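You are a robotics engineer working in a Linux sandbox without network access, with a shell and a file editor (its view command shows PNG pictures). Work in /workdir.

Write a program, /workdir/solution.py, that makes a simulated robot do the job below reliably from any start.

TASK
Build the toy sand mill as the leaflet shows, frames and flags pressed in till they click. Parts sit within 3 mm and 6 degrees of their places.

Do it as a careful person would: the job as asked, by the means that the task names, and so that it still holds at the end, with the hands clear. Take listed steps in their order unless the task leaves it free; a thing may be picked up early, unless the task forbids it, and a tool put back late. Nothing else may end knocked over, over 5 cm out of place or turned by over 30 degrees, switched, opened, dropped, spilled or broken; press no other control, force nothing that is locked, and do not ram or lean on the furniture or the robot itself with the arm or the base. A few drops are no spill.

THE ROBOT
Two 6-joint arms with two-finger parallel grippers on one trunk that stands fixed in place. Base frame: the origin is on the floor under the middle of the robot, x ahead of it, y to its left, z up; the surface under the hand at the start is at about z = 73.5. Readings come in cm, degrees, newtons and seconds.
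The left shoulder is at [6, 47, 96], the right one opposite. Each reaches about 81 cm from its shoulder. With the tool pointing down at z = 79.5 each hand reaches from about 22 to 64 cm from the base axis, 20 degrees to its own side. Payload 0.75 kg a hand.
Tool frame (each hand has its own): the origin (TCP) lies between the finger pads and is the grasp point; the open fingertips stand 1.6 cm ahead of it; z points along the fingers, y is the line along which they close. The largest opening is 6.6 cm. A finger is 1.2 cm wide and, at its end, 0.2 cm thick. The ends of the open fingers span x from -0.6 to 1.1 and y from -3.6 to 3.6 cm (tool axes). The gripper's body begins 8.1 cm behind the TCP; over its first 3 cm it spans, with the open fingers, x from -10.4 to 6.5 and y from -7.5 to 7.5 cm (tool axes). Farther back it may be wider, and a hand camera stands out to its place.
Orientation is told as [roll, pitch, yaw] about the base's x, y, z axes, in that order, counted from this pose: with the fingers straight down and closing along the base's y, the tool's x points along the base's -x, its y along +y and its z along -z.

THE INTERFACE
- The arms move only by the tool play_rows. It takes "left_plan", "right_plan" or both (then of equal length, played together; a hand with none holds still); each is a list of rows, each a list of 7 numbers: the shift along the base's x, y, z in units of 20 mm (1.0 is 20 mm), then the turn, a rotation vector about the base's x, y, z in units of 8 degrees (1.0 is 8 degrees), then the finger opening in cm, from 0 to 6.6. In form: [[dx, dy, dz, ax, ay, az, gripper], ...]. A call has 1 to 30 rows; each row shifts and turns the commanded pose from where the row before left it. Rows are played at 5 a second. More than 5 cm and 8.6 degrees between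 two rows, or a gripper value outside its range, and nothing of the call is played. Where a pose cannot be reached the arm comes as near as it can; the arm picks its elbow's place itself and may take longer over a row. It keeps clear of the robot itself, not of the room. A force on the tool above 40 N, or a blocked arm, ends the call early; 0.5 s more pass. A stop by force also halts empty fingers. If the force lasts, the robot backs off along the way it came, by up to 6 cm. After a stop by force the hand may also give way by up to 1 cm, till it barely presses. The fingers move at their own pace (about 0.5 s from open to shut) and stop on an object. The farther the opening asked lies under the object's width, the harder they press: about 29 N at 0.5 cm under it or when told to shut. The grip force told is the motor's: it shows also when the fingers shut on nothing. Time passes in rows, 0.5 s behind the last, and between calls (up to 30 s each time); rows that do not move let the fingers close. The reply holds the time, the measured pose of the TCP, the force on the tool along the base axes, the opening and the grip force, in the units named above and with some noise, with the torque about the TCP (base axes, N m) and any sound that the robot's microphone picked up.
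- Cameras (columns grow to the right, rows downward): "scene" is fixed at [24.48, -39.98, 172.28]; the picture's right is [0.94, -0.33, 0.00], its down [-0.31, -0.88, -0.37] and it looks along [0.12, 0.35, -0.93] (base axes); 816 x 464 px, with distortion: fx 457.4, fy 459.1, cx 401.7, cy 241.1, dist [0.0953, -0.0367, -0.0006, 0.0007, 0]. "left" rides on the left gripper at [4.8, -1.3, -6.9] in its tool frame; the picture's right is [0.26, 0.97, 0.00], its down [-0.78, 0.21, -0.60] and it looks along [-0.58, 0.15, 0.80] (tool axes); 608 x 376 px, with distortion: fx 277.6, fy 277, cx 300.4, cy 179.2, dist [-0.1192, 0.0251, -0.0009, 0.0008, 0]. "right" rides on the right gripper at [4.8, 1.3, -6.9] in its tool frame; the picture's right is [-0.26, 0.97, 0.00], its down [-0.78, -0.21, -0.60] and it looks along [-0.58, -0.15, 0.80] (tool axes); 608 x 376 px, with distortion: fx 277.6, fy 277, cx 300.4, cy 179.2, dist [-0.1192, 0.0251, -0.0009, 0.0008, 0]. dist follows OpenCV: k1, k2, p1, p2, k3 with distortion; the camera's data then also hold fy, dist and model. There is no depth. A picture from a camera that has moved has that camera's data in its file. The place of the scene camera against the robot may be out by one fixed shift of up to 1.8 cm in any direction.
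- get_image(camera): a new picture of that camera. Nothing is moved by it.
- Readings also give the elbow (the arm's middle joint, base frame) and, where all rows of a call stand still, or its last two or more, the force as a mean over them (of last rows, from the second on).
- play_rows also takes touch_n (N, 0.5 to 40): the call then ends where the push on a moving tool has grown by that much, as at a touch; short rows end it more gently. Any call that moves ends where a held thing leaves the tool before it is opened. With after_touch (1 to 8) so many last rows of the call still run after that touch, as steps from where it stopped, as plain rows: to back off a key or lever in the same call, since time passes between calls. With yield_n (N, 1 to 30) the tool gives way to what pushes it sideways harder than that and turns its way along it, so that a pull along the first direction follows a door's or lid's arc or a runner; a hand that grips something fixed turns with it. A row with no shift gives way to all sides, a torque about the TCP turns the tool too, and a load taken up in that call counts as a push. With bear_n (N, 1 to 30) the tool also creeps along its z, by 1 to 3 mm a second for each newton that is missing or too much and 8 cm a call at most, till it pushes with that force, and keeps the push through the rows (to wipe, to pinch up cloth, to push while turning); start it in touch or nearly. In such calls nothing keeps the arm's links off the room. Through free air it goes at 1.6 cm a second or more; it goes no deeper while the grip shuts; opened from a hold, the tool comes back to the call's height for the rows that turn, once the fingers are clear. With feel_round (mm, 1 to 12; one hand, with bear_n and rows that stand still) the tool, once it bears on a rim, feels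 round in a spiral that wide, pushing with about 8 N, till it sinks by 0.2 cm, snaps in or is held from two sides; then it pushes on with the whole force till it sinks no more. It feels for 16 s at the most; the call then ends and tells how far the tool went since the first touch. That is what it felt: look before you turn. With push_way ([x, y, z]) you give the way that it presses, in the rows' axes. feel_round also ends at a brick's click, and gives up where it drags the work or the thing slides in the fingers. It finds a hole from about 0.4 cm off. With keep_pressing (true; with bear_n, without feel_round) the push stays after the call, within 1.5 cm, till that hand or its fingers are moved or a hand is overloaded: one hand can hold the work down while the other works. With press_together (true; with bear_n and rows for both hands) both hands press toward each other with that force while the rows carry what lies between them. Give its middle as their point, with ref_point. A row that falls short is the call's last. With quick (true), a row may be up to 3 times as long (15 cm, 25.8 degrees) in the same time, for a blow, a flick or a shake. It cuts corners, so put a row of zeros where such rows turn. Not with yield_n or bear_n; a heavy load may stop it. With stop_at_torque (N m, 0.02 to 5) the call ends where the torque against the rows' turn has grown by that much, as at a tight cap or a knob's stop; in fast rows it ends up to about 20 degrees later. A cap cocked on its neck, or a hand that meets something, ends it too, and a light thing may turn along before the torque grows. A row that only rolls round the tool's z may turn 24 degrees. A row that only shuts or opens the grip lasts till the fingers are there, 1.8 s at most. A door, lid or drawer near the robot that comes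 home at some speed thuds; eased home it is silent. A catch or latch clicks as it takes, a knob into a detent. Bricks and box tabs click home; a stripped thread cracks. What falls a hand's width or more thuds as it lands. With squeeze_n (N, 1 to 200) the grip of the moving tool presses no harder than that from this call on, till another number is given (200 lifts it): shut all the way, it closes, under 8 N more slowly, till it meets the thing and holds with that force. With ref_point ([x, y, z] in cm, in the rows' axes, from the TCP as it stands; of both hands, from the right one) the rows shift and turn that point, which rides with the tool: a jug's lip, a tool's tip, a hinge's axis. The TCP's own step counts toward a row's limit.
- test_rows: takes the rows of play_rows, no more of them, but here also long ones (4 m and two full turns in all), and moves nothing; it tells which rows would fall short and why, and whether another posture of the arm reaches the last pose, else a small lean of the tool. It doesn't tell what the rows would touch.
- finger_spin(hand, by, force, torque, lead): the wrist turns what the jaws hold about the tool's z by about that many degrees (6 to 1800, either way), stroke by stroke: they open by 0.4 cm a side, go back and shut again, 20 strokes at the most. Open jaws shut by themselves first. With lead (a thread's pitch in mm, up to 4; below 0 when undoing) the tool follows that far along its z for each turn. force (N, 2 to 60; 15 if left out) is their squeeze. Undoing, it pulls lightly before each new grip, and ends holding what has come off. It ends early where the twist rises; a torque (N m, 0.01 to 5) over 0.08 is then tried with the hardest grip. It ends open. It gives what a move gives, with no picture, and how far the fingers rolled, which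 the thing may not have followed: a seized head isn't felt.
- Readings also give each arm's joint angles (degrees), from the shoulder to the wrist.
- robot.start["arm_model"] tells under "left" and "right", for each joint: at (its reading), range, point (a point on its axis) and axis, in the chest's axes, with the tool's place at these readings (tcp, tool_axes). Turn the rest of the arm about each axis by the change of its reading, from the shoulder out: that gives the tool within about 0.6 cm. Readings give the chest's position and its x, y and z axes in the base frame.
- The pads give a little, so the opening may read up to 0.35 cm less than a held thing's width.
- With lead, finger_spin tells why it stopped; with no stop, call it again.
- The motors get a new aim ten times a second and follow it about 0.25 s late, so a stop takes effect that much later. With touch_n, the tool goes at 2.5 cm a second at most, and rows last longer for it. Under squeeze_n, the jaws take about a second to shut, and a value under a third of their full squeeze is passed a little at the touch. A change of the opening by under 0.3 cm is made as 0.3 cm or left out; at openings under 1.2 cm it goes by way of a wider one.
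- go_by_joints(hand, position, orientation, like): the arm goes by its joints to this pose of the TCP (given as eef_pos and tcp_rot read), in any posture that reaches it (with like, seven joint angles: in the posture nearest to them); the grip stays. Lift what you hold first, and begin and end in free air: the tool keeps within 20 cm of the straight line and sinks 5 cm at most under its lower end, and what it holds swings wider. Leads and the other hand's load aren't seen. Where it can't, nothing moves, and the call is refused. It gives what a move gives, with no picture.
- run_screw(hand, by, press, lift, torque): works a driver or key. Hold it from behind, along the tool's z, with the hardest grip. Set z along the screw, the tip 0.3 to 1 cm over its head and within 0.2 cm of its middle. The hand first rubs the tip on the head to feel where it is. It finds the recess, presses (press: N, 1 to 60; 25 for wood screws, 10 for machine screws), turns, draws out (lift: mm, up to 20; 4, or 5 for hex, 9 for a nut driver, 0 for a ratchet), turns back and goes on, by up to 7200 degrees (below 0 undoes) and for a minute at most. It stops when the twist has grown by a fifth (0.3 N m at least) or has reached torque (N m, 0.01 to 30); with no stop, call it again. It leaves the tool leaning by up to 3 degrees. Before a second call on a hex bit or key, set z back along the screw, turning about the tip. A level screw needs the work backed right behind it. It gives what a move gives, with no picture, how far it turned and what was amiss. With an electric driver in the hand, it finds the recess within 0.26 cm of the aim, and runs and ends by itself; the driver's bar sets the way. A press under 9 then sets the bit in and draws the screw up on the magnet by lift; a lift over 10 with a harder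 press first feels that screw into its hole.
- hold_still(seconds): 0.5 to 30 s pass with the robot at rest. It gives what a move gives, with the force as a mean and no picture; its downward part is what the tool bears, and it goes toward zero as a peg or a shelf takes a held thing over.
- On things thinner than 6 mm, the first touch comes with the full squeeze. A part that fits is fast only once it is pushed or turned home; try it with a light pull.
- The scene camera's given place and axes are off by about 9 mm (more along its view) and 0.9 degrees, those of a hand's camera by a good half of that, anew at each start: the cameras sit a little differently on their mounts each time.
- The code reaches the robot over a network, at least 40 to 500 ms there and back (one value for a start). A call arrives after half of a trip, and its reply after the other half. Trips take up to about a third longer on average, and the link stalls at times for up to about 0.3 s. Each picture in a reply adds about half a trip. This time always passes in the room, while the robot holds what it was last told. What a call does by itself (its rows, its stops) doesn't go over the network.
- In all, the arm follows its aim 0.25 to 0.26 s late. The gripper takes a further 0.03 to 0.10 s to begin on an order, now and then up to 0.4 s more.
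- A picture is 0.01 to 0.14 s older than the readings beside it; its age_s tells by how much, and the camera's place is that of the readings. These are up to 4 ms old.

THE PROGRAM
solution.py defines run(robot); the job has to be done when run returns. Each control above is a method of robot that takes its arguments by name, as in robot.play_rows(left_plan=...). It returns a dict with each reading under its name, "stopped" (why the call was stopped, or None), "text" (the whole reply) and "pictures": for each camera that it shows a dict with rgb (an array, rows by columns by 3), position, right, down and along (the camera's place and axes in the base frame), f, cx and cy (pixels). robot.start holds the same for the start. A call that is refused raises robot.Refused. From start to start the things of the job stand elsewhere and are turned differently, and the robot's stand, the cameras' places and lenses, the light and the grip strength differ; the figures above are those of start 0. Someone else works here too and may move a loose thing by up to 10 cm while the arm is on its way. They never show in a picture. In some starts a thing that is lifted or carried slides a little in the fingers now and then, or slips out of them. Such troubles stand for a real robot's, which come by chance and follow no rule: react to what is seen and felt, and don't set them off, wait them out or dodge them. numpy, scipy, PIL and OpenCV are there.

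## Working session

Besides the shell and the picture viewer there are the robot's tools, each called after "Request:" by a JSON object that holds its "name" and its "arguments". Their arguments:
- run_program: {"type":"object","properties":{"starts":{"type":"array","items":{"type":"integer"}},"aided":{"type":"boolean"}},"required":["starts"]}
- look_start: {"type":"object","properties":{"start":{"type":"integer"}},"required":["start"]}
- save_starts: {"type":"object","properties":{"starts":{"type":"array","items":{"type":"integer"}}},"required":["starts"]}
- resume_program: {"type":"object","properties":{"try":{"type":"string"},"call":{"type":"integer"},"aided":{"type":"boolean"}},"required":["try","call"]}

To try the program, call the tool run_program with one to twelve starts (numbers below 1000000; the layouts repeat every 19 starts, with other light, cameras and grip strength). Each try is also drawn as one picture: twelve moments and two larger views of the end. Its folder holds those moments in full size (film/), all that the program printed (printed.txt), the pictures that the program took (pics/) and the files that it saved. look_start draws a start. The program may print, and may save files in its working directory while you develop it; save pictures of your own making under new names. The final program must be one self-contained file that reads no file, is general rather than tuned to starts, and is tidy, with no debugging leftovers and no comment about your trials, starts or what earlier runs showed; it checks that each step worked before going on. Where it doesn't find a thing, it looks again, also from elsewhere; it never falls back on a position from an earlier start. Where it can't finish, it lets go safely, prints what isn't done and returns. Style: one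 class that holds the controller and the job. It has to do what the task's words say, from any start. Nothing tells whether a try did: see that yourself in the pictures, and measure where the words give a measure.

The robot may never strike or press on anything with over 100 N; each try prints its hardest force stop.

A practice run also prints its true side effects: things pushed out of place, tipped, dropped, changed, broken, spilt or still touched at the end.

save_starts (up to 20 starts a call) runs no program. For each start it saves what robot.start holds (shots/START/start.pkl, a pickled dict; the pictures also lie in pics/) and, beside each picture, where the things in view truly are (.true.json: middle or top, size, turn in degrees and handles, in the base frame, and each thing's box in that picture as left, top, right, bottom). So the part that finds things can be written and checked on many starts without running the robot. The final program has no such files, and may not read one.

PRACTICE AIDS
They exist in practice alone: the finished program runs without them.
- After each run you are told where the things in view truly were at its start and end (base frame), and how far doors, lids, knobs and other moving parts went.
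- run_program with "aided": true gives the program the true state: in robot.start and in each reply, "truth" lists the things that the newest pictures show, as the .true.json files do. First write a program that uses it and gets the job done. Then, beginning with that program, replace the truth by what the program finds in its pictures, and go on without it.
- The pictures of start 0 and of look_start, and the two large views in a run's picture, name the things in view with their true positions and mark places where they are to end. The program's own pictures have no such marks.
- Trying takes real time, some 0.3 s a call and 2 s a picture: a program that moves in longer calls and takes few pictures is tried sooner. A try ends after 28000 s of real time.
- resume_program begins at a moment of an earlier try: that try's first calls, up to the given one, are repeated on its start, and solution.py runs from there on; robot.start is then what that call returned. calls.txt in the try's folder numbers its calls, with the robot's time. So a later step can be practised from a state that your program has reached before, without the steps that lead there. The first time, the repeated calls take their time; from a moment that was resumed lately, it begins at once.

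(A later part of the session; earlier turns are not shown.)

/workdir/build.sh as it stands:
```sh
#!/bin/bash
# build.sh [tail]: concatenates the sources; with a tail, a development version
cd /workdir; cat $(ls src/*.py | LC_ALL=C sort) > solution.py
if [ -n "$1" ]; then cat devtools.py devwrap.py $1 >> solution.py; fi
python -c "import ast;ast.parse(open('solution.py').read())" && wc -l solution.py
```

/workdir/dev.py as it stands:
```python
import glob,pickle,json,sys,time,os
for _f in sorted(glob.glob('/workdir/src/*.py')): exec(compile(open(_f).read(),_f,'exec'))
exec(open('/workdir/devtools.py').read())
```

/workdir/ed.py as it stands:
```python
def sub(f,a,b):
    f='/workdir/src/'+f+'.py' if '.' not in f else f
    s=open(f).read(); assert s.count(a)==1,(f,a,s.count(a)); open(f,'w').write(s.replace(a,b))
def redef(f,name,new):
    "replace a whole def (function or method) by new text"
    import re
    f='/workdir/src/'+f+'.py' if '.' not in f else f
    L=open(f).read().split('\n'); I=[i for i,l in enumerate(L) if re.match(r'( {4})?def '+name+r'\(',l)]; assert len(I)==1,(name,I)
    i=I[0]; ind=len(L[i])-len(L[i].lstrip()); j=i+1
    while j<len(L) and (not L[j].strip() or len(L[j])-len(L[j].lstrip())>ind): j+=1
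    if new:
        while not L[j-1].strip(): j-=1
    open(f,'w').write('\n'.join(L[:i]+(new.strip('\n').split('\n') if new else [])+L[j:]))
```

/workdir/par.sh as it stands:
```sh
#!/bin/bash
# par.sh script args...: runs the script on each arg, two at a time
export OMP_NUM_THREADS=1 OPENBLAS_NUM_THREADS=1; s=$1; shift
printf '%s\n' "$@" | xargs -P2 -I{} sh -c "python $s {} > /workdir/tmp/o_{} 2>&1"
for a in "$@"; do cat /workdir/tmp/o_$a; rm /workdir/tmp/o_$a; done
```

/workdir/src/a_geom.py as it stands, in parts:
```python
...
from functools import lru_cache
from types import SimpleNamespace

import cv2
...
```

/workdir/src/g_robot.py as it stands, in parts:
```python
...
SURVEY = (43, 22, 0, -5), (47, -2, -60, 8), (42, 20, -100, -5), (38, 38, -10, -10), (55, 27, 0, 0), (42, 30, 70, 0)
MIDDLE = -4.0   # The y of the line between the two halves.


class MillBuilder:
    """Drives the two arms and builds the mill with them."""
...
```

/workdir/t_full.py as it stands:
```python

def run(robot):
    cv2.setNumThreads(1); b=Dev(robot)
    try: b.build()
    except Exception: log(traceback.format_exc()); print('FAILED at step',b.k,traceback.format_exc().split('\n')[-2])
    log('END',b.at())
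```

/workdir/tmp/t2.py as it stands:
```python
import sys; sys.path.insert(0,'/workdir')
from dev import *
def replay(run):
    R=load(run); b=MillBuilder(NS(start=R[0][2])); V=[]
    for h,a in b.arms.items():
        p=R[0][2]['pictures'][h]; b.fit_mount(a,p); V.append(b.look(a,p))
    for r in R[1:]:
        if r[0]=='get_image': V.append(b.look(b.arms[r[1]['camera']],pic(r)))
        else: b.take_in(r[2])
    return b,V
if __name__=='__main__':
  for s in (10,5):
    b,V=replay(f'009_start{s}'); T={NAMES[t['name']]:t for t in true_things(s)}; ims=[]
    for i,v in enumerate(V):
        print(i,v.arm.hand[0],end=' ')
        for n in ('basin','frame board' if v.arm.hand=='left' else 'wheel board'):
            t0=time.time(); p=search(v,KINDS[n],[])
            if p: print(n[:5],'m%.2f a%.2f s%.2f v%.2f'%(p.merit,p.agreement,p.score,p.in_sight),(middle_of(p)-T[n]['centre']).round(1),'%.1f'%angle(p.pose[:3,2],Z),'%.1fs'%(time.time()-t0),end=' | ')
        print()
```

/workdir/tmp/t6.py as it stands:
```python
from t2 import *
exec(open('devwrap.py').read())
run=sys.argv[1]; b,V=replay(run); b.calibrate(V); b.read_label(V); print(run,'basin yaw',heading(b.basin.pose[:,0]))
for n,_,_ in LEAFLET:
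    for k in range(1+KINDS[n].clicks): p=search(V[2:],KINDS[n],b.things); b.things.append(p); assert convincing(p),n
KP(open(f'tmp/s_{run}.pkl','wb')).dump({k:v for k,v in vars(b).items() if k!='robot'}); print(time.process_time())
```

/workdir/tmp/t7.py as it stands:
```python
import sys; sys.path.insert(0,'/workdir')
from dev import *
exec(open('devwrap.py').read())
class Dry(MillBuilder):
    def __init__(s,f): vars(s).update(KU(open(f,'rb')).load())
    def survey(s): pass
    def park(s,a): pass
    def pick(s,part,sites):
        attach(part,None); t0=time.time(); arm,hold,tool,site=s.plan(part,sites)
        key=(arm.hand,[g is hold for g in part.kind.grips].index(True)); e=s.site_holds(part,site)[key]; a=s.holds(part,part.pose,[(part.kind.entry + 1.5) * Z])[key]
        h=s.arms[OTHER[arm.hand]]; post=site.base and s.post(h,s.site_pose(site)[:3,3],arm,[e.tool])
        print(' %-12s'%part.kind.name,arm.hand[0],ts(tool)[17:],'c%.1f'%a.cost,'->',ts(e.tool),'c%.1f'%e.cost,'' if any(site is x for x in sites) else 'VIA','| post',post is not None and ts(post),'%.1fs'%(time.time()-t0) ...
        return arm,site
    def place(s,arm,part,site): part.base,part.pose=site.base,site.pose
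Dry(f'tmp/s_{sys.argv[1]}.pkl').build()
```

```bash
cd /workdir && cat src/h_job.py
```

```text
    def survey(self):
        """Looks the table over with both hands and finds every part."""
        views = []
        for hand, arm in self.arms.items():
            self.fit_mount(arm, self.robot.start["pictures"][hand])
            views.append(self.look(arm, self.robot.start["pictures"][hand]))
        for hand, arm in self.arms.items():
            self.park(self.arms[OTHER[hand]])
            for tool in self.survey_poses(arm):
                self.travel(arm, tool)
                views.append(self.look(arm))
        self.calibrate(views)
        self.read_label(views)
        for name, _, _ in LEAFLET:
            for _ in range(1 + KINDS[name].clicks):
                part = search(views[2:], KINDS[name], self.things)
                if convincing(part):
                    self.things.append(part)

    def read_label(self, views):
        """Turns the basin's axes so that its label, which is not blue, is at -y."""
        strip = np.linspace((-2.5, -4.2, 0.4), (2.5, -4.2, 0.4), 12)
        yellow = np.zeros(2)
        for view in views:
            pixels = pixels_of(view, apply(self.basin.pose, [strip, strip * (1, -1, 1)]))
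            colours = sample(view.image, pixels)
            yellow += (in_picture(view, pixels) & (colours[..., 0] - colours[..., 2] > 0.12)).sum(1)
        if yellow[1] > yellow[0]:
            self.basin.pose = self.basin.pose @ self.basin.kind.twins[1]

    def others(self, part):
        return [each for each in self.things if each is not part]

    def group(self, base):
        """A base and all that is set into it."""
        return [each for each in self.things if base is each or base is each.base]

    def vantage(self, arm, point, yaw, distance):
        """A free pose from which the hand sees a point from above, turned about as asked; None if there is none."""
        tree, options = self.obstacles(), []
        for more, tilt, farther in product(range(-180, 180, 15), (-10, 0, 12, 25), (0, 4, 9, 15)):
            tool = self.aimed(arm, point, yaw + more, tilt, distance + farther)
            q = posture(arm.hand, tool)
            if q is not None:
                options.append((strain(q) + abs(more) / 40 + abs(tilt) / 15 + farther / 4, q, tool))
        options.sort(key=lambda option: option[0])
        return next((tool for _, q, tool in options if self.room(arm_balls(arm.hand, q, WIDEST), tree) > 2), None)

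    def find(self, its_kind, near=None):
        """Looks for a part that is not accounted for: around a point first, then all over the table."""
        if near is not None:
            arm = self.arms[min(SIDE, key=lambda hand: norm(near - SHOULDER[hand]))]
            stops = [(each, self.vantage(each, near, heading(near - SHOULDER[each.hand]) + more, 32))
                     for each in (arm, self.arms[OTHER[arm.hand]]) for more in (0, 60, -60)]
        else:
            stops = []
        stops += [(arm, tool) for arm in self.arms.values() for tool in self.survey_poses(arm)]
        views = []
        for arm, tool in stops:
            if tool is None or self.load_of(arm):
                continue
            arm.opening = WIDEST
            self.travel(arm, tool)
            views.append(self.look(arm))
            part = search(views[-3:], its_kind, self.things) if len(views) > 1 else None
            if convincing(part):
                self.things.append(part)
                return part
        raise RuntimeError(f"no {its_kind.name} was found")

    # ------------------------------------------------------------------------ keeping clear

    def load_of(self, arm):
        return next((part for part in self.things if part.base is arm), None)

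    def floor(self, points):
        """Height of the table or of a board under each point."""
        on_board = [(np.abs(apply(inv(board.pose), points)[:, :2]) - BOARD_HALF < 0.15).all(1) for board in self.boards]
        return TABLE + BOARD * np.any(on_board, 0)

    def obstacles(self, without=None, extra=()):
        """Points of all that stands on the table and on the boards, ready to be asked for the nearest."""
        standing = [each for each in self.others(without) if not (each.base and each.base.hand)]
        points = np.vstack([0 * Z] + [apply(place_of(each), each.kind.cloud) for each in (*standing, *extra)])
        return cKDTree(points[np.abs(points[:, 2] - self.floor(points) + 0.4) > 0.65], balanced_tree=False)

    def room(self, balls, tree):
        """The room that a hand has beyond what it needs.  The fingertips may touch the floor."""
        centres, radius, need = balls[:, :3], balls[:, 3], balls[:, 4]
        beside = tree.query(centres, eps=0.1, distance_upper_bound=7.5)[0]
        return (np.minimum(beside, centres[:, 2] - self.floor(centres) + 0.6) - radius - need).min()

    def route(self, arm, tool):
        """The lowest way to a pose over all that stands between, as joint stops and the balls along it."""
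        hand, tree, load = arm.hand, self.obstacles(), self.load_of(arm)
        points = load and apply(load.pose, thinned(load.kind.cloud, 1.2))
        end, best = inverse(hand, tool), None
        if end is None:
            raise RuntimeError(f"the {hand} arm does not reach that far")
        for more in (None, 0, 3, 6, 10, 14, 19, 25):
            top = max(arm.pose[2, 3], tool[2, 3]) + (more or 0)
            stops = [inverse(hand, raised(hand, p, top - p[2, 3])) for p in (arm.pose, tool) if top > p[2, 3] + 0.5]
            stops = [np.clip(q, JOINT_LOW, JOINT_HIGH) for q in stops if more is not None] + [end]
            balls = [arm_balls(hand, q, max(arm.width, arm.opening), points) for q in [arm.q] + joint_path(hand, [arm.q] + stops, 2.5)]
            spare = np.array([self.room(each, tree) for each in balls])
            gone = np.cumsum([0] + [norm(b - a, axis=1).mean() for a, b in zip(balls, balls[1:])])
            need = np.minimum(np.minimum(spare[0] + 0.25 * gone, spare[-1] + 0.25 * (gone[-1] - gone)) - 0.5, 2.0)
            if not best or (spare - need).min() > best[0] + 0.1:
                best = (spare - need).min(), stops, balls
            if best[0] > -0.1:
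                break
        return best[1:]

    def travel(self, arm, tool):
        """Takes a hand to a pose in free air.  The other one makes way if it has to."""
        stops, balls = self.route(arm, tool)
        other = self.arms[OTHER[arm.hand]]
        its_balls = arm_balls(other.hand, other.q, other.width)
        if min(gap_between(each, its_balls) for each in balls) < min(HANDS_APART, gap_between(balls[0], its_balls)) - 1:
            self.glide(other, self.route(other, self.parked(other))[0], 3.5)
        self.glide(arm, stops, 2.2 if self.load_of(arm) else 3.5)
        arm.sag = SAG + np.clip(0.5 * (arm.sag - SAG + arm.q - stops[-1]), -1, 1)

    @staticmethod
    def parked(arm):
        return pose((32, -38 * SIDE[arm.hand], 103), attitude(18 * SIDE[arm.hand]))

    def park(self, arm):
        self.travel(arm, self.parked(arm))

    # ---------------------------------------------------------------------------- fine moves

    def nudge(self, arm, tool, point):
        """One short step toward a pose.  What counts most is a point given in the tool's axes."""
        here, there = arm.pose @ pose(point), tool @ pose(point)
        weight = np.array([50, 50, 30, 3, 3, 4])
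        slope = weight[:, None] * jacobian(arm.hand, arm.q, here[:3, 3])
        way = np.linalg.solve(slope.T @ slope + 2 * np.eye(6), slope.T @ (weight * offset(here, there)))
        wanted = arm.q + way
        self.glide(arm, [wanted], 0.7)
        arm.sag = SAG + np.clip(arm.sag - SAG + 0.5 * (arm.q - wanted), -2, 2)
        return offset(arm.pose @ pose(point), there)

    def settle(self, arm, tool, point, tolerance, tries=5):
        """Steps till the point is within the tolerance sideways."""
        for _ in range(tries):
            error = self.nudge(arm, tool, point)
            if norm(error[:2]) < tolerance and abs(error[2]) < 1.5 * tolerance and norm(error[3:]) < 12 * tolerance:
                break

    def shift(self, arm, by, step=0.2):
        """Shifts the command alone, which keeps the hand straightest."""
        shares = np.linspace(0, 1, int(norm(by) / step) + 2)[1:]
        self.play(arm, [moved(arm.command, share * by) for share in shares])

    def lift(self, arm, by, step=0.5):
        """Moves the hand straight from where it is."""
        count = int(norm(by) / 1.5) + 1
        stops = [inverse(arm.hand, moved(arm.pose, by * (k + 1) / count)) for k in range(count)]
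        if any(q is None or q[2] < JOINT_LOW[2] - 6 for q in stops):
            stops = [inverse(arm.hand, raised(arm.hand, arm.pose, by[2]))]
        self.glide(arm, stops, step)

    def push(self, arm, q, point, force, rows=3):
        """Winds up the soft joints so that, at these angles, a point presses with this force and no other."""
        slope = jacobian(arm.hand, q, point)[:3]
        wind = np.degrees(np.degrees(slope.T @ force) / 100 / SPRING)
        start, end = inverse(arm.hand, arm.command), inverse(arm.hand, self.command_for(arm, q + wind, wind))
        self.play(arm, [forward(arm.hand, each) for each in np.linspace(start, end, rows + 1)[1:]])

    # ------------------------------------------------------------------------------ planning

    @staticmethod
    def site(its_kind, its_pose, base=None, supports=(), side=0):
        """A place for a part, in the axes of its base, with the way in as shifts from it.

        From `side` (+1 or -1 along y) the way leads in level, under a pennant.
        """
        way = [(0, 0, 2.2), (0, 0, 0.9)] if not side else [(1, 3.2 * side, 5), (1, 3.2 * side, 0.5), (0.7, 1.6 * side, 0.4)]
        return SimpleNamespace(pose=its_pose, base=base, supports=supports, way=np.array(way) + its_kind.entry * Z)

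    @staticmethod
    def site_pose(site):
        """Where a site is now, following the parts on which it lies."""
        shifts = [offset(site.pose, each.pose @ inv(each.seat) @ site.pose) for each in site.supports if each.kind.axis is None]
        shifts += [np.r_[apply(each.pose, apply(inv(each.seat), site.pose[:3, 3])) - site.pose[:3, 3], 0 * Z]
                   for each in site.supports if each.kind.axis is Z]
        return carrier_of(site) @ moved(site.pose, *np.mean(shifts or [np.zeros(6)], 0).reshape(2, 3))

    def above_floor(self, hand, tool, width):
        """The tool pose raised so that the fingertips just touch the floor, if they were below it."""
        balls = hand_balls(hand, round(width, 1))
        tips = apply(tool, balls[balls[:, 2] > 1.4, :3])
        return moved(tool, np.clip((self.floor(tips) + 0.08 - tips[:, 2]).max(), 0, 0.4) * Z)

    def holds(self, part, place, shifts):
        """For each hand and grip that can hold the part in this place and at these shifts: cost and tool pose."""
        place = levelled(part.kind, place)
        tree, found = self.obstacles(part, [thing(part.kind, place)]), {}
        around = self.obstacles(part)
        for hand, (number, each) in product(SIDE, enumerate(part.kind.grips)):
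            width, options = min(each.width + SLACK, WIDEST), []
            for twin in part.kind.twins:
                tool = place @ twin @ each.tool
                if tool[2, 2] < -0.42 and abs(tool[2, 1]) < 0.65 and norm(tool[:3, 3] - SHOULDER[hand]) < 78:
                    tool = self.above_floor(hand, tool, width)
                    joints = [posture(hand, moved(tool, shift)) for shift in (0 * Z, *shifts)]
                    cost = max(map(strain, joints)) + 2 * (1 + tool[2, 2]) + 12 * tool[2, 1] ** 2 + each.cost / 2
                    options.append((cost, tool, joints))
            best = np.inf
            for cost, tool, joints in sorted(options, key=lambda option: option[0]):
                if cost >= best:
                    break
                spare = self.room(arm_balls(hand, joints[0], width), tree)
                for q in joints[1:] if spare > -0.2 else ():
                    spare = min(spare, self.room(arm_balls(hand, q, each.width), around))
                cost += 14 * max(0.4 - spare, 0) ** 2
                if spare > -0.2 and cost < best:
                    best, found[hand, number] = cost, SimpleNamespace(cost=cost, tool=tool)
        return found

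    def site_holds(self, part, site):
        return self.holds(part, self.site_pose(site), site.way[:2] @ carrier_of(site)[:3, :3].T)

    @staticmethod
    def link(here, there):
        """The cheapest hold that two places have in common, and its cost."""
        return min(((here[key].cost + there[key].cost, key) for key in here if key in there), default=(np.inf, None))

    def stopovers(self, part):
        """Places where a part can be put down to be taken anew: for a flag its stands, then free spots of a board."""
        its_kind, tree = part.kind, self.obstacles(part)
        if its_kind.name == "flag":
            board = self.boards[1]
            stands = [stand for stand in FLAG_STANDS if tree.query(apply(board.pose, stand + 1.5 * Z))[0] > 1.3]
            yield [self.site(its_kind, pose(stand, turn(yaw * Z)), board) for stand in stands for yaw in range(0, 360, 60)]
        board = min(self.boards, key=lambda each: norm(middle_of(each) - middle_of(part)))
        spots = apply(board.pose, [(x, y, 2) for x in range(-9, 10) for y in range(-7, 8)])
        spot = spots[tree.query(spots)[0].argmax()]
        places = [place for _, place in resting_poses(its_kind, 45)]
        yield [self.site(its_kind, moved(place, np.r_[(spot - apply(place, its_kind.mesh.middle))[:2], BOARD]))
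               for place in places]

    def plan(self, part, sites):
        """The next move of a part toward one of these sites: the arm, the grip, the tool pose and the site."""
        here = self.holds(part, place_of(part), [(part.kind.entry + 1.5) * Z])
        ends = [SimpleNamespace(site=site, holds=self.site_holds(part, site), cost=0.0) for site in sites]

        def cheapest(start):
            return min(((self.link(start, end.holds)[0] + end.cost, k) for k, end in enumerate(ends)))

        for batch in self.stopovers(part) if part is not self.basin else ():
            if cheapest(here)[0] < 14 + 16 * (len(ends) > len(sites)):
                break
            stops = [SimpleNamespace(site=site, holds=self.site_holds(part, site), cost=np.inf) for site in batch]
            ends += stops
            for stop in stops * 2:
                stop.cost = min(stop.cost, cheapest(stop.holds)[0] + 4)
        cost, best = cheapest(here)
        if cost == np.inf:
            raise RuntimeError(f"the {part.kind.name} cannot be taken to its place from where it lies")
        hand, number = key = self.link(here, ends[best].holds)[1]
        return self.arms[hand], part.kind.grips[number], here[key].tool, ends[best].site

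    # ------------------------------------------------------------------------------- picking

    def check_lying(self, part, views):
        """Fits a loose part to new views of it."""
        view = views[-1]
        if len(views) == 1:
            shift, _ = best_shift(view, visible_edges(view, [part]), 20)
            depth = apply(inv(view.pose), middle_of(part))[2]
            part.pose = moved(part.pose, view.pose[:3, :2] @ (shift / view.focal * depth))
        refine(part, views, self.others(part))
        if part.merit < 0.3:
            raise LookupError(f"the {part.kind.name} is not where it was")

    def pick(self, part, sites):
        """Takes a part up.  Returns the arm and the site that the grip was chosen for."""
        attach(part, None)
        arm, hold, tool, site = self.plan(part, sites)
        planned, arm.opening = part.pose, WIDEST
        yaw = heading(tool[:, 1]) - 90
        outward = heading(middle_of(part) - SHOULDER[arm.hand])
        self.travel(arm, self.vantage(arm, middle_of(part), yaw + 30 * np.sign(wrap(outward - yaw)), 19))
        views = [self.look(arm)]
        self.check_lying(part, views)
        relative = inv(planned) @ tool

        def grasp():
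            return self.above_floor(arm.hand, nearest_twin(part.kind, part.pose, planned) @ relative, arm.opening)

        arm.opening = min(hold.width + 3, WIDEST)
        self.travel(arm, raised(arm.hand, grasp(), 4.5))
        views.append(self.look(arm))
        self.check_lying(part, views)
        arm.opening = min(hold.width + SLACK, WIDEST)
        tip = FINGERTIP * Z
        self.settle(arm, raised(arm.hand, grasp(), 3.6 if part.kind.name.endswith("frame") else 2.0), tip, 0.2)
        self.nudge(arm, moved(grasp(), 0.8 * Z), tip)
        self.settle(arm, grasp(), tip, 0.12, 3)
        self.set_fingers(arm, hold.width + 0.3)
        arm.opening = 0.0
        self.play(arm, [self.command_for(arm, arm.q)] * 3)
        if not hold.width - 0.42 < arm.width < hold.width + 0.4:
            raise LookupError(f"the fingers did not close on the {part.kind.name}")
        out = part.pose[:3, 2] if part.pose[2, 2] > 0.98 and part.kind.axis is not X else Z
        attach(part, arm)
        arm.hold = hold
        self.lift(arm, (part.kind.entry + 1.5) * out)
        self.check_held(arm, part, self.look(arm))
        return arm, site

    def check_held(self, arm, part, view):
        """Finds how the part sits in the fingers."""
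        if arm.width < arm.hold.width - 0.42:
            raise LookupError(f"the {part.kind.name} slipped out of the fingers")
        loosen(part, (0.4, 0.15, 0.4), 8)
        fit([view], [part], (16, 10, 6, 4, 3, 2))

    # ------------------------------------------------------------------------------- placing

    def post(self, helper, point, worker, tools):
        """A pose from which the other hand sees the work from the side, clear of the working hand."""
        tree, options = self.obstacles(), []
        busy = np.vstack([arm_balls(worker.hand, inverse(worker.hand, tool), worker.width) for tool in tools])
        own = heading(point - (tools[0] @ worker.mount)[:3, 3])
        for yaw, tilt, distance in product(range(0, 360, 15), (20, 30, 40), (21, 25, 29, 34)):
            tool = self.aimed(helper, point, yaw, tilt, distance)
            q = posture(helper.hand, tool)
            if q is not None:
                cost = strain(q) + 2 * np.cos(np.radians(yaw - own)) ** 2 + distance / 5 - tilt / 20
                options.append((cost + norm(q - helper.q) / 150, q, tool))
        for _, q, tool in sorted(options, key=lambda option: option[0]):
            balls = arm_balls(helper.hand, q, WIDEST)
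            if gap_between(balls, busy) > HANDS_APART and self.room(balls, tree) > 2:
                return tool
        return None

    def sight(self, arm, helper, part, base):
        """Fits a part, and the base with all that is in it, to a view from each hand."""
        views = [self.look(each) for each in (helper, arm) if each]
        if helper:
            side = views[0]
            side.tools[arm.hand] = moved(arm.pose, *offset(arm.pose, side.tools[arm.hand]).reshape(2, 3) / 2)
            loosen(side, 0.3, 0.7)
        group = [each for each in self.group(base) if each is not part]
        level = pose((*base.pose[:2, 3], TABLE), turn(heading(base.pose[:, 0]) * Z))
        for each in group:
            if each.seat is not None:
                loosen(each, (0.08, 0.08, 0.04), 0.7, nearest_twin(each.kind, each.seat, each.pose))
        loosen(base, (0.5, 0.5, 0.25), (0.6, 0.6, 4), level)
        loosen(part, 0.3, 5)
        fit(views, group + [part], (12, 7, 4, 3, 2, 1.5), 3.0)
        if base.score < 0.3:
            raise LookupError(f"the {base.kind.name} is not where it was")

    def place(self, arm, part, site):
        """Sets the held part into a site, presses it home, lets go and looks whether it sits."""
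        its_kind, base, helper = part.kind, site.base, self.arms[OTHER[arm.hand]]
        axes = carrier_of(site)[:3, :3]
        grip_now = SimpleNamespace(tool=inv(part.pose), width=arm.width, cost=0.0)
        probe = copy(part)
        probe.kind = SimpleNamespace(**{**vars(its_kind), "grips": [grip_now]})
        found = self.site_holds(probe, site).get((arm.hand, 0))
        if not found:
            raise RuntimeError(f"the {its_kind.name} sits in the fingers so that it cannot be put in")

        def tool_at(shift):
            return moved(nearest_twin(its_kind, self.site_pose(site), found.tool @ part.pose), axes @ shift) @ inv(part.pose)

        def foot():
            return apply(part.pose, its_kind.foot)

        post = base and self.post(helper, self.site_pose(site)[:3, 3], arm, [tool_at(0 * Z), tool_at(site.way[0])])
        if post is None:
            helper = None
        else:
            helper.opening = WIDEST
            self.travel(helper, post)
        self.travel(arm, tool_at(site.way[0]))
        for shift in site.way[1:]:
            if base:
                self.sight(arm, helper, part, base)
            self.settle(arm, tool_at(shift), foot(), 0.15)
        if base:
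            self.sight(arm, helper, part, base)
        self.nudge(arm, tool_at((its_kind.entry + 0.45) * Z), foot())
        self.settle(arm, tool_at((its_kind.entry + 0.2) * Z), foot(), 0.07 if base else 0.3, 10)
        self.shift(arm, -0.65 * Z)
        self.lift(arm, (tool_at(0 * Z)[2, 3] - arm.pose[2, 3]) * Z, 0.35)
        self.press(arm, part, tool_at(0 * Z), its_kind.clicks and base is self.basin)
        self.let_go(arm, part, base)
        if base:
            self.sight(arm, helper, part, base)
            shift, rotation = misfit(its_kind, place_of(part), self.site_pose(site))
            if base is self.basin and (shift > 0.3 or rotation > 5):
                raise RuntimeError(f"the {its_kind.name} sits {10 * shift:.0f} mm and {rotation:.0f} degrees off its place")

    def press(self, arm, part, home, click):
        """Presses the held part straight down, lightly or till it clicks."""
        q = inverse(arm.hand, moved(arm.pose, (home[2, 3] - arm.pose[2, 3]) * Z))
        point = apply(place_of(part), part.kind.foot)
        for force in (3, 8, 13, 18, 23, 28) if click else (1.5,):
            self.push(arm, q, point, -force * Z)
            if "click" in self.reply["text"].lower():
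                break
        self.push(arm, arm.q, point, 0 * Z)

    def let_go(self, arm, part, base):
        """Opens the fingers and draws them back from the part."""
        attach(part, base)
        self.set_fingers(arm, arm.width + SLACK)
        tree = self.obstacles()

        def room_along(way):
            joints = [inverse(arm.hand, moved(arm.pose, way * distance)) for distance in (1, 2, 3, 4.5)]
            return sum(-9 if q is None else min(self.room(arm_balls(arm.hand, q, arm.width), tree), 0.5) for q in joints)

        self.lift(arm, 4.5 * max((-arm.pose[:3, 2], Z, unit(Z - arm.pose[:3, 2])), key=room_along))

    # ------------------------------------------------------------------------------- the job

    def bring(self, part, sites):
        """Gets a part into one of the sites, by way of stopovers if it has to."""
        for _ in range(4):
            arm, site = self.pick(part, sites)
            self.place(arm, part, site)
            if any(site is each for each in sites):
                return
        raise RuntimeError(f"the {part.kind.name} did not get to its place")

    def set_basin(self):
        """Step 1: stands the basin between the boards, where both hands reach it."""
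        corners = np.array([apply(board.pose, (-BOARD_HALF[0], side * BOARD_HALF[1], 0)) for board, side in zip(self.boards, (-1, 1))])
        x, y = max(corners[:, 0].max() + 5, 35), np.clip(MIDDLE, corners[1, 1] + 11, corners[0, 1] - 10.5)
        self.bring(self.basin, [self.site(self.basin.kind, pose((x, y, TABLE), turn(-45 * Z)))])

    def steps(self):
        """The leaflet's further steps, as a kind, a place in the basin and what it sits on."""
        away = np.sign(self.basin.pose[:3, 0] @ (self.basin.pose[:3, 3] - SHOULDER["left"]))
        for name, height, support in LEAFLET:
            first = SPAN * (1 if name == "flag" else away)
            for x in (first, -first) if KINDS[name].clicks else (0,):
                yield KINDS[name], pose((x, 0, height)), support

    def do_step(self, its_kind, seat, support):
        loose = [each for each in self.things if each.kind is its_kind and each.seat is None]
        part = loose[0] if loose else self.find(its_kind)
        supports = [each for each in self.things if each.kind.name == support and each.seat is not None]
        sides = (1, -1) if its_kind.name in ("funnel", "sieve") else (0,)
        self.bring(part, [self.site(its_kind, seat, self.basin, supports, side) for side in sides])
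        part.seat, part.pose = seat, nearest_twin(its_kind, part.pose, seat)

    def build(self):
        self.survey()
        self.set_basin()
        for step in self.steps():
            self.do_step(*step)
        for arm in self.arms.values():
            self.park(arm)


def run(robot):
    MillBuilder(robot).build()
```

View /workdir/start0/pics/000_scene.png

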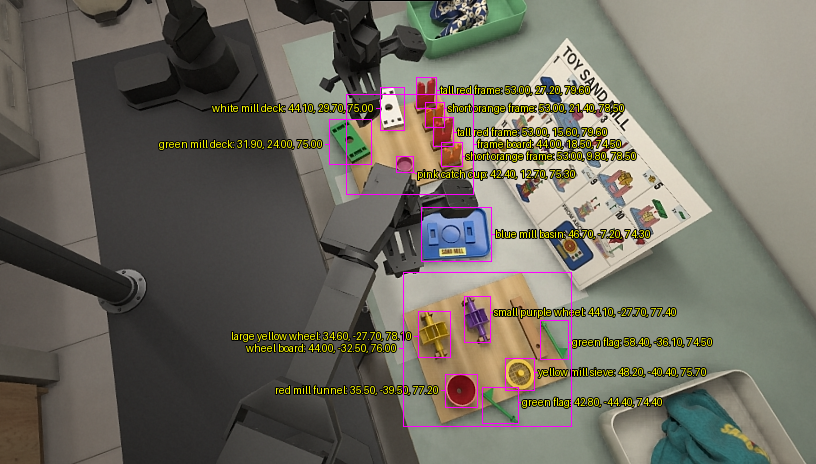

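```bash
cd /workdir && cat src/h_job.py >> src/g_robot.py && rm src/h_job.py && python - <<'E'
from ed import *
sub('g_robot','MIDDLE = -4.0   # The y of the line between the two halves.\n','''MIDDLE = -4.0       # The y of the line between the two halves.
SLACK = 1.2         # How much wider than a part the fingers open.
HANDS_APART = 4.5   # The room that the two hands leave between them.
''')
E
time ./par.sh tmp/t6.py 009_start4 2>&1 | tail -20
```

```text
009_start4 basin yaw 63.6201890609836
41.485892205
real	0m42.393s
user	0m41.248s
sys	0m0.501s
```

```bash
cd /workdir && (time ./par.sh tmp/t6.py 009_start{5,9,10,14,15} 2>&1 | tail -30); time ./par.sh tmp/t7.py 009_start4 | tail -30
```

```text
009_start5 basin yaw -76.91129240322454
41.098770629
009_start9 basin yaw 150.5275557225785
44.32523858
009_start10 basin yaw 18.779186633251975
37.183603402
009_start14 basin yaw 157.74713122617973
35.916536843
009_start15 basin yaw 115.97964026569022
41.943762612
Traceback (most recent call last):
  File "/workdir/tmp/t7.py", line 15, in <module>
    Dry(f'tmp/s_{sys.argv[1]}.pkl').build()
    ~~~~~~~~~~~~~~~~~~~~~~~~~~~~~~~~~~~~~^^
  File "/workdir/src/g_robot.py", line 609, in build
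    self.set_basin()
    ~~~~~~~~~~~~~~^^
  File "/workdir/src/g_robot.py", line 589, in set_basin
    self.bring(self.basin, [self.site(self.basin.kind, pose((x, y, TABLE), turn(-45 * Z)))])
    ~~~~~~~~~~^^^^^^^^^^^^^^^^^^^^^^^^^^^^^^^^^^^^^^^^^^^^^^^^^^^^^^^^^^^^^^^^^^^^^^^^^^^^^^
  File "/workdir/src/g_robot.py", line 579, in bring
    arm, site = self.pick(part, sites)
                ~~~~~~~~~^^^^^^^^^^^^^
  File "/workdir/tmp/t7.py", line 9, in pick
    attach(part,None); t0=time.time(); arm,hold,tool,site=s.plan(part,sites)
                                                          ~~~~~~^^^^^^^^^^^^
  File "/workdir/src/g_robot.py", line 398, in plan
    here = self.holds(part, place_of(part), [(part.kind.entry + 1.5) * Z])
  File "/workdir/src/g_robot.py", line 353, in holds
    for hand, (number, each) in product(SIDE, enumerate(part.kind.grips)):
                                ^^^^^^^
NameError: name 'product' is not defined. Did you mean: 'project'?
real	2m12.988s
user	3m19.817s
sys	0m1.702s

real	0m1.663s
user	0m1.502s
sys	0m0.092s
```

```bash
cd /workdir && python - <<'E'
from ed import *
sub('a_geom','from types import SimpleNamespace\n','from itertools import product\nfrom types import SimpleNamespace\n')
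E
python -c "import pyflakes" ; time ./par.sh tmp/t7.py 009_start4 009_start5 | tail -60
```

```text
 basin        r yaw64 tilt10 roll0 c1.9 -> [40.4 -6.9 75.9] yaw135 tilt10 roll0 c2.0  | post False 0.9s
 cup          l yaw-30 tilt11 roll-0 c0.1 -> [37.6 -4.1 76.4] yaw-60 tilt10 roll0 c0.1  | post [24.1 -5.7 81.4] yaw15 tilt40 roll0 1.8s
 red frame    l yaw-90 tilt20 roll0 c0.5 -> [40.5 -7.  82.5] yaw-45 tilt20 roll0 c0.4  | post [27.  -8.7 82.6] yaw15 tilt40 roll0 1.0s
 red frame    l yaw-90 tilt5 roll-0 c0.1 -> [34.7 -1.2 82.4] yaw-45 tilt5 roll0 c0.0  | post [23.3 -5.4 84.8] yaw30 tilt30 roll0 1.1s
 yellow wheel r 6] yaw-1 tilt-0 roll0 c0.4 -> [37.7 -3.8 82.4] yaw45 tilt-0 roll0 c1.2  | post [36.4  7.  85.8] yaw-90 tilt40 roll0 0.4s
 green deck   l yaw-85 tilt10 roll-1 c0.2 -> [37.6 -4.1 85. ] yaw-45 tilt10 roll0 c0.2  | post [25.  -9.1 90.6] yaw30 tilt40 roll0 1.2s
 orange frame l yaw-89 tilt24 roll-0 c0.5 -> [40.5 -7.  89.5] yaw-45 tilt25 roll0 c0.5  | post [ 36.7 -16.1  90.2] yaw75 tilt40 roll0 0.8s
 orange frame l yaw-89 tilt5 roll0 c0.1 -> [34.7 -1.2 89.4] yaw-45 tilt5 roll0 c0.0  | post [24.8 -8.2 94. ] yaw45 tilt30 roll0 0.7s
 purple wheel r 9] yaw-0 tilt-0 roll1 c0.4 -> [37.7 -3.8 89.8] yaw45 tilt-0 roll0 c0.4  | post [33.6  6.3 93.1] yaw-75 tilt40 roll0 0.3s
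 white deck   l yaw-25 tilt18 roll-5 c0.9 -> [37.5 -4.  92. ] yaw-45 tilt15 roll0 c0.3  | post [ 26.7 -12.2  97.6] yaw45 tilt40 roll0 1.6s
 flag         r 7] yaw-90 tilt-35 roll0 c1.4 -> [41.2 -7.7 94.4] yaw-45 tilt-35 roll0 c1.4  | post [36.5  3.3 97.3] yaw-75 tilt40 roll0 3.6s
 flag         r 8] yaw-96 tilt-47 roll7 c2.3 -> [34.  -1.6 94.7] yaw45 tilt45 roll0 c2.5  | post [28.1  7.9 97.3] yaw-60 tilt40 roll0 2.9s
 funnel       r 8] yaw45 tilt3 roll1 c0.5 -> [37.4 -3.7 95.6] yaw120 tilt-0 roll0 c0.5  | post [26.6 -2.3 97.3] yaw-15 tilt40 roll0 4.0s
 sieve        r 5] yaw15 tilt-0 roll-0 c0.0 -> [37.4 -3.7 97.6] yaw105 tilt-0 roll0 c0.1  | post [ 26.6  -2.3 101.3] yaw-15 tilt40 roll0 1.7s
 basin        r yaw103 tilt-0 roll0 c1.2 -> [31.8 -3.8 75.8] yaw135 tilt-0 roll0 c1.3  | post False 2.0s
 cup          r yaw60 tilt10 roll-2 c0.1 -> [35.  -6.8 76.4] yaw105 tilt10 roll0 c0.1  | post [23.6 -8.1 79.6] yaw0 tilt40 roll0 1.9s
 red frame    l yaw-94 tilt25 roll-0 c0.7 -> [38.  -9.9 82.5] yaw-45 tilt25 roll0 c0.5  | post [ 36.8 -19.9  80.2] yaw90 tilt40 roll0 1.0s
 red frame    l yaw-94 tilt5 roll-0 c0.0 -> [32.2 -4.2 82.4] yaw-45 tilt5 roll0 c0.0  | post [20.6 -8.7 84. ] yaw30 tilt30 roll0 0.8s
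 yellow wheel r 6] yaw1 tilt-0 roll1 c0.4 -> [35.2 -6.7 82.4] yaw45 tilt-0 roll0 c1.2  | post [24.6 -2.2 85.5] yaw-30 tilt40 roll0 0.3s
 green deck   l yaw-94 tilt16 roll-1 c0.9 -> [35.  -6.9 85. ] yaw-45 tilt15 roll0 c0.2  | post [ 27.4 -16.7  92. ] yaw60 tilt30 roll0 1.0s
 orange frame r yaw86 tilt25 roll-0 c0.6 -> [38.  -9.9 89.5] yaw135 tilt25 roll0 c0.8  | post [42.7  0.5 90. ] yaw-120 tilt40 roll0 0.5s
 orange frame l yaw-94 tilt11 roll-1 c0.1 -> [32.2 -4.1 89.4] yaw-45 tilt10 roll0 c0.1  | post [ 22.2 -11.5  93.2] yaw45 tilt30 roll0 0.7s
 purple wheel r 9] yaw1 tilt-0 roll1 c0.4 -> [35.2 -6.7 89.8] yaw45 tilt-0 roll0 c0.4  | post [26.2  0.3 92.9] yaw-45 tilt40 roll0 0.3s
 white deck   l yaw-94 tilt20 roll-0 c0.7 -> [34.9 -6.9 92. ] yaw-45 tilt20 roll0 c0.3  | post [ 31.2 -16.3  95.2] yaw75 tilt40 roll0 1.0s
 flag         r 2] yaw96 tilt48 roll11 c3.5 -> [ 50.1 -44.8  79.7] yaw-29 tilt-45 roll0 c2.0 VIA | post False 16.1s
 flag         r 7] yaw46 tilt-35 roll0 c1.3 -> [37.5 -9.  94.4] yaw120 tilt-35 roll0 c1.3  | post [ 40.8   8.7 100.1] yaw-105 tilt40 roll0 3.1s
 flag         r 6] yaw93 tilt-34 roll-10 c2.6 -> [31.2 -4.5 94.5] yaw30 tilt55 roll0 c3.3  | post [28.   6.7 97. ] yaw-75 tilt40 roll0 3.7s
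 funnel       r 9] yaw-45 tilt-1 roll1 c0.5 -> [34.8 -6.7 95.6] yaw120 tilt-0 roll0 c0.5  | post [23.6 -8.1 97. ] yaw0 tilt40 roll0 5.4s
 sieve        r 9] yaw-89 tilt-16 roll0 c0.1 -> [34.9 -6.7 97.6] yaw105 tilt-0 roll0 c0.0  | post [ 23.7  -5.1 101. ] yaw-15 tilt40 roll0 1.4sTraceback (most recent call last):
  File "<string>", line 1, in <module>
    import pyflakes
ModuleNotFoundError: No module named 'pyflakes'

real	0m41.184s
user	0m50.717s
sys	0m0.852s
```

```bash
cd /workdir && ./build.sh t_full.py; (./par.sh tmp/t7.py 009_start{9,10,14,15} > tmp/dry.txt 2>&1 &)
```

```text
1687 solution.py
```

Request:
{"name": "run_program", "arguments": {"starts": [0,4,10], "aided": true}}

```text
start 0: the program ran to its end; ended at 239 s after 158 calls; force stops 0; side effects: none; picture: runs/010_start0/film.png
truly, at the start (base frame, cm): blue mill basin middle [46.7, -7.2, 74.3], turned -16.0 degrees; pink catch cup middle [42.4, 12.7, 75.3], turned -171.0 degrees; large yellow wheel middle [34.6, -27.7, 78.1], turned -90.0 degrees; green mill deck middle [31.9, 24.0, 75.0], turned 103.0 degrees; small purple wheel middle [44.1, -27.7, 77.4], turned -90.0 degrees; white mill deck middle [44.1, 29.7, 75.0], turned -95.0 degrees; red mill funnel middle [35.5, -39.5, 77.2], turned -90.0 degrees; yellow mill sieve middle [48.2, -40.4, 75.7], turned 5.0 degrees; tall red frame middle [53.0, 27.2, 79.6], turned -90.0 degrees; tall red frame middle [53.0, 15.6, 79.6], turned -90.0 degrees; short orange frame middle [53.0, 21.4, 78.5], turned -90.0 degrees; short orange frame middle [53.0, 9.8, 78.5], turned -90.0 degrees; green flag middle [58.4, -36.1, 74.5], turned 7.0 degrees; green flag middle [42.8, -44.4, 74.4], turned 34.0 degrees; frame board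 middle [44.0, 18.5, 74.5], turned -90.0 degrees; wheel board middle [44.0, -32.5, 76.0], turned -90.0 degrees
truly, at the end (base frame, cm): blue mill basin middle [35.0, -3.9, 74.3], turned 134.0 degrees; pink catch cup middle [35.0, -3.7, 74.8], turned 134.0 degrees; large yellow wheel middle [34.6, -27.7, 78.1], turned -90.0 degrees; green mill deck middle [31.8, 24.0, 75.0], turned 103.0 degrees; small purple wheel middle [44.1, -27.7, 77.4], turned -90.0 degrees; white mill deck middle [44.0, 29.7, 75.0], turned -95.0 degrees; red mill funnel middle [35.5, -39.5, 77.2], turned -90.0 degrees; yellow mill sieve middle [48.2, -40.4, 75.7], turned 5.0 degrees; tall red frame middle [32.1, -0.8, 79.1], turned -46.0 degrees; tall red frame middle [37.9, -6.9, 79.1], turned -46.0 degrees; short orange frame middle [52.9, 21.5, 78.5], turned -90.0 degrees; short orange frame middle [53.0, 9.9, 78.5], turned -90.0 degrees; green flag middle [58.4, -36.1, 74.5], turned 7.0 degrees; green flag middle [42.8, -44.4, 74.4], turned 34.0 degrees; wheel board middle [44.0, -32.5, 76.0], turned -90.0 degrees; frame board middle [43.9, 18.6, 74.5], turned -90.0 degrees
FAILED at step 2 RuntimeError: the red frame sits 6 mm and 1 degrees off its place

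start 4: the program ran to its end; ended at 107 s after 57 calls; force stops 1, the hardest at 40 N; side effects: mill board l is still touched; mill low1 is still touched; mill high0 is still touched; picture: runs/010_start4/film.png
truly, at the start (base frame, cm): blue mill basin middle [52.5, -5.8, 74.3], turned 63.0 degrees; pink catch cup middle [45.1, 10.6, 75.3], turned 170.0 degrees; large yellow wheel middle [35.9, -28.8, 78.1], turned -91.0 degrees; green mill deck middle [35.7, 25.3, 75.0], turned 94.0 degrees; small purple wheel middle [45.4, -29.0, 77.4], turned -91.0 degrees; white mill deck middle [46.9, 34.2, 74.6], turned -26.0 degrees; red mill funnel middle [36.6, -40.6, 77.2], turned -91.0 degrees; yellow mill sieve middle [48.0, -42.2, 75.7], turned 148.0 degrees; tall red frame middle [53.0, 27.2, 79.6], turned -90.0 degrees; tall red frame middle [53.0, 15.6, 79.6], turned -90.0 degrees; short orange frame middle [53.0, 21.4, 78.5], turned -90.0 degrees; short orange frame middle [53.0, 9.8, 78.5], turned -90.0 degrees; green flag middle [62.8, -35.3, 73.9], turned 174.0 degrees; green flag middle [55.1, -39.1, 78.9], turned -91.0 degrees; frame board middle [44.0, 18.5, 74.5], turned -90.0 degrees; wheel board middle [45.2, -33.8, 76.0], turned -91.0 degrees
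truly, at the end (base frame, cm): blue mill basin middle [36.9, -4.6, 74.3], turned 134.0 degrees; pink catch cup middle [45.2, 10.3, 75.3], turned 170.0 degrees; large yellow wheel middle [35.9, -28.8, 78.1], turned -91.0 degrees; green mill deck middle [35.9, 25.1, 75.0], turned 93.0 degrees; small purple wheel middle [45.4, -29.0, 77.4], turned -91.0 degrees; white mill deck middle [47.0, 34.1, 74.6], turned -25.0 degrees; red mill funnel middle [36.6, -40.6, 77.2], turned -91.0 degrees; yellow mill sieve middle [48.0, -42.2, 75.7], turned 148.0 degrees; tall red frame middle [53.2, 26.9, 79.6], turned -90.0 degrees; tall red frame middle [54.0, 18.5, 78.9], turned -91.0 degrees; short orange frame middle [53.2, 21.6, 78.5], turned -90.0 degrees; short orange frame middle [53.1, 9.4, 78.5], turned -91.0 degrees; green flag middle [62.8, -35.3, 73.9], turned 174.0 degrees; green flag middle [55.1, -39.1, 78.9], turned -91.0 degrees; frame board middle [44.2, 18.2, 74.5], turned -91.0 degrees; wheel board middle [45.2, -33.8, 76.0], turned -91.0 degrees
FAILED at step 0 RuntimeError: the left arm stopped: stopped in row 4 (left hand): the force on the tool passed its limit at 40 N (the readings are from after the stop); the commanded pose is now the measured one

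start 10: the program ran to its end; ended at 183 s after 120 calls; force stops 0; side effects: none; picture: runs/010_start10/film.png
truly, at the start (base frame, cm): blue mill basin middle [41.3, 5.4, 74.3], turned 19.0 degrees; pink catch cup middle [39.4, 28.1, 75.3], turned -16.0 degrees; large yellow wheel middle [30.0, -17.7, 78.1], turned -90.0 degrees; green mill deck middle [31.2, 43.1, 74.6], turned 19.0 degrees; small purple wheel middle [39.5, -17.7, 77.4], turned -90.0 degrees; white mill deck middle [47.6, 45.6, 74.1], turned 171.0 degrees; red mill funnel middle [37.6, -32.5, 76.9], turned -94.0 degrees; yellow mill sieve middle [47.8, -39.0, 74.8], turned -99.0 degrees; tall red frame middle [47.2, 36.9, 79.6], turned -91.0 degrees; tall red frame middle [47.0, 25.4, 79.6], turned -91.0 degrees; short orange frame middle [47.1, 31.1, 78.5], turned -91.0 degrees; short orange frame middle [46.8, 19.6, 78.5], turned -91.0 degrees; green flag middle [54.4, -28.8, 74.4], turned 117.0 degrees; green flag middle [34.7, -26.9, 74.8], turned 37.0 degrees; wheel board middle [39.5, -22.5, 76.0], turned -90.0 degrees; frame board middle [38.0, 28.5, 74.5], turned -91.0 degrees
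truly, at the end (base frame, cm): blue mill basin middle [34.9, 0.0, 74.3], turned -45.0 degrees; pink catch cup middle [34.9, 0.2, 75.0], turned -44.0 degrees; large yellow wheel middle [30.0, -17.7, 78.1], turned -90.0 degrees; green mill deck middle [31.2, 43.1, 74.6], turned 18.0 degrees; small purple wheel middle [39.5, -17.7, 77.4], turned -90.0 degrees; white mill deck middle [47.6, 45.6, 74.1], turned 171.0 degrees; red mill funnel middle [37.6, -32.5, 76.9], turned -94.0 degrees; yellow mill sieve middle [47.8, -39.0, 74.8], turned -99.0 degrees; tall red frame middle [33.4, 3.6, 75.8], turned 104.0 degrees; tall red frame middle [46.9, 25.4, 79.6], turned -91.0 degrees; short orange frame middle [47.1, 31.2, 78.5], turned -91.0 degrees; short orange frame middle [46.8, 19.6, 78.5], turned -91.0 degrees; green flag middle [54.4, -28.8, 74.4], turned 117.0 degrees; green flag middle [34.7, -26.9, 74.8], turned 37.0 degrees; wheel board middle [39.5, -22.5, 76.0], turned -90.0 degrees; frame board middle [38.0, 28.5, 74.5], turned -91.0 degrees
FAILED at step 1 RuntimeError: the red frame sits 9 mm and 1 degrees off its place
```

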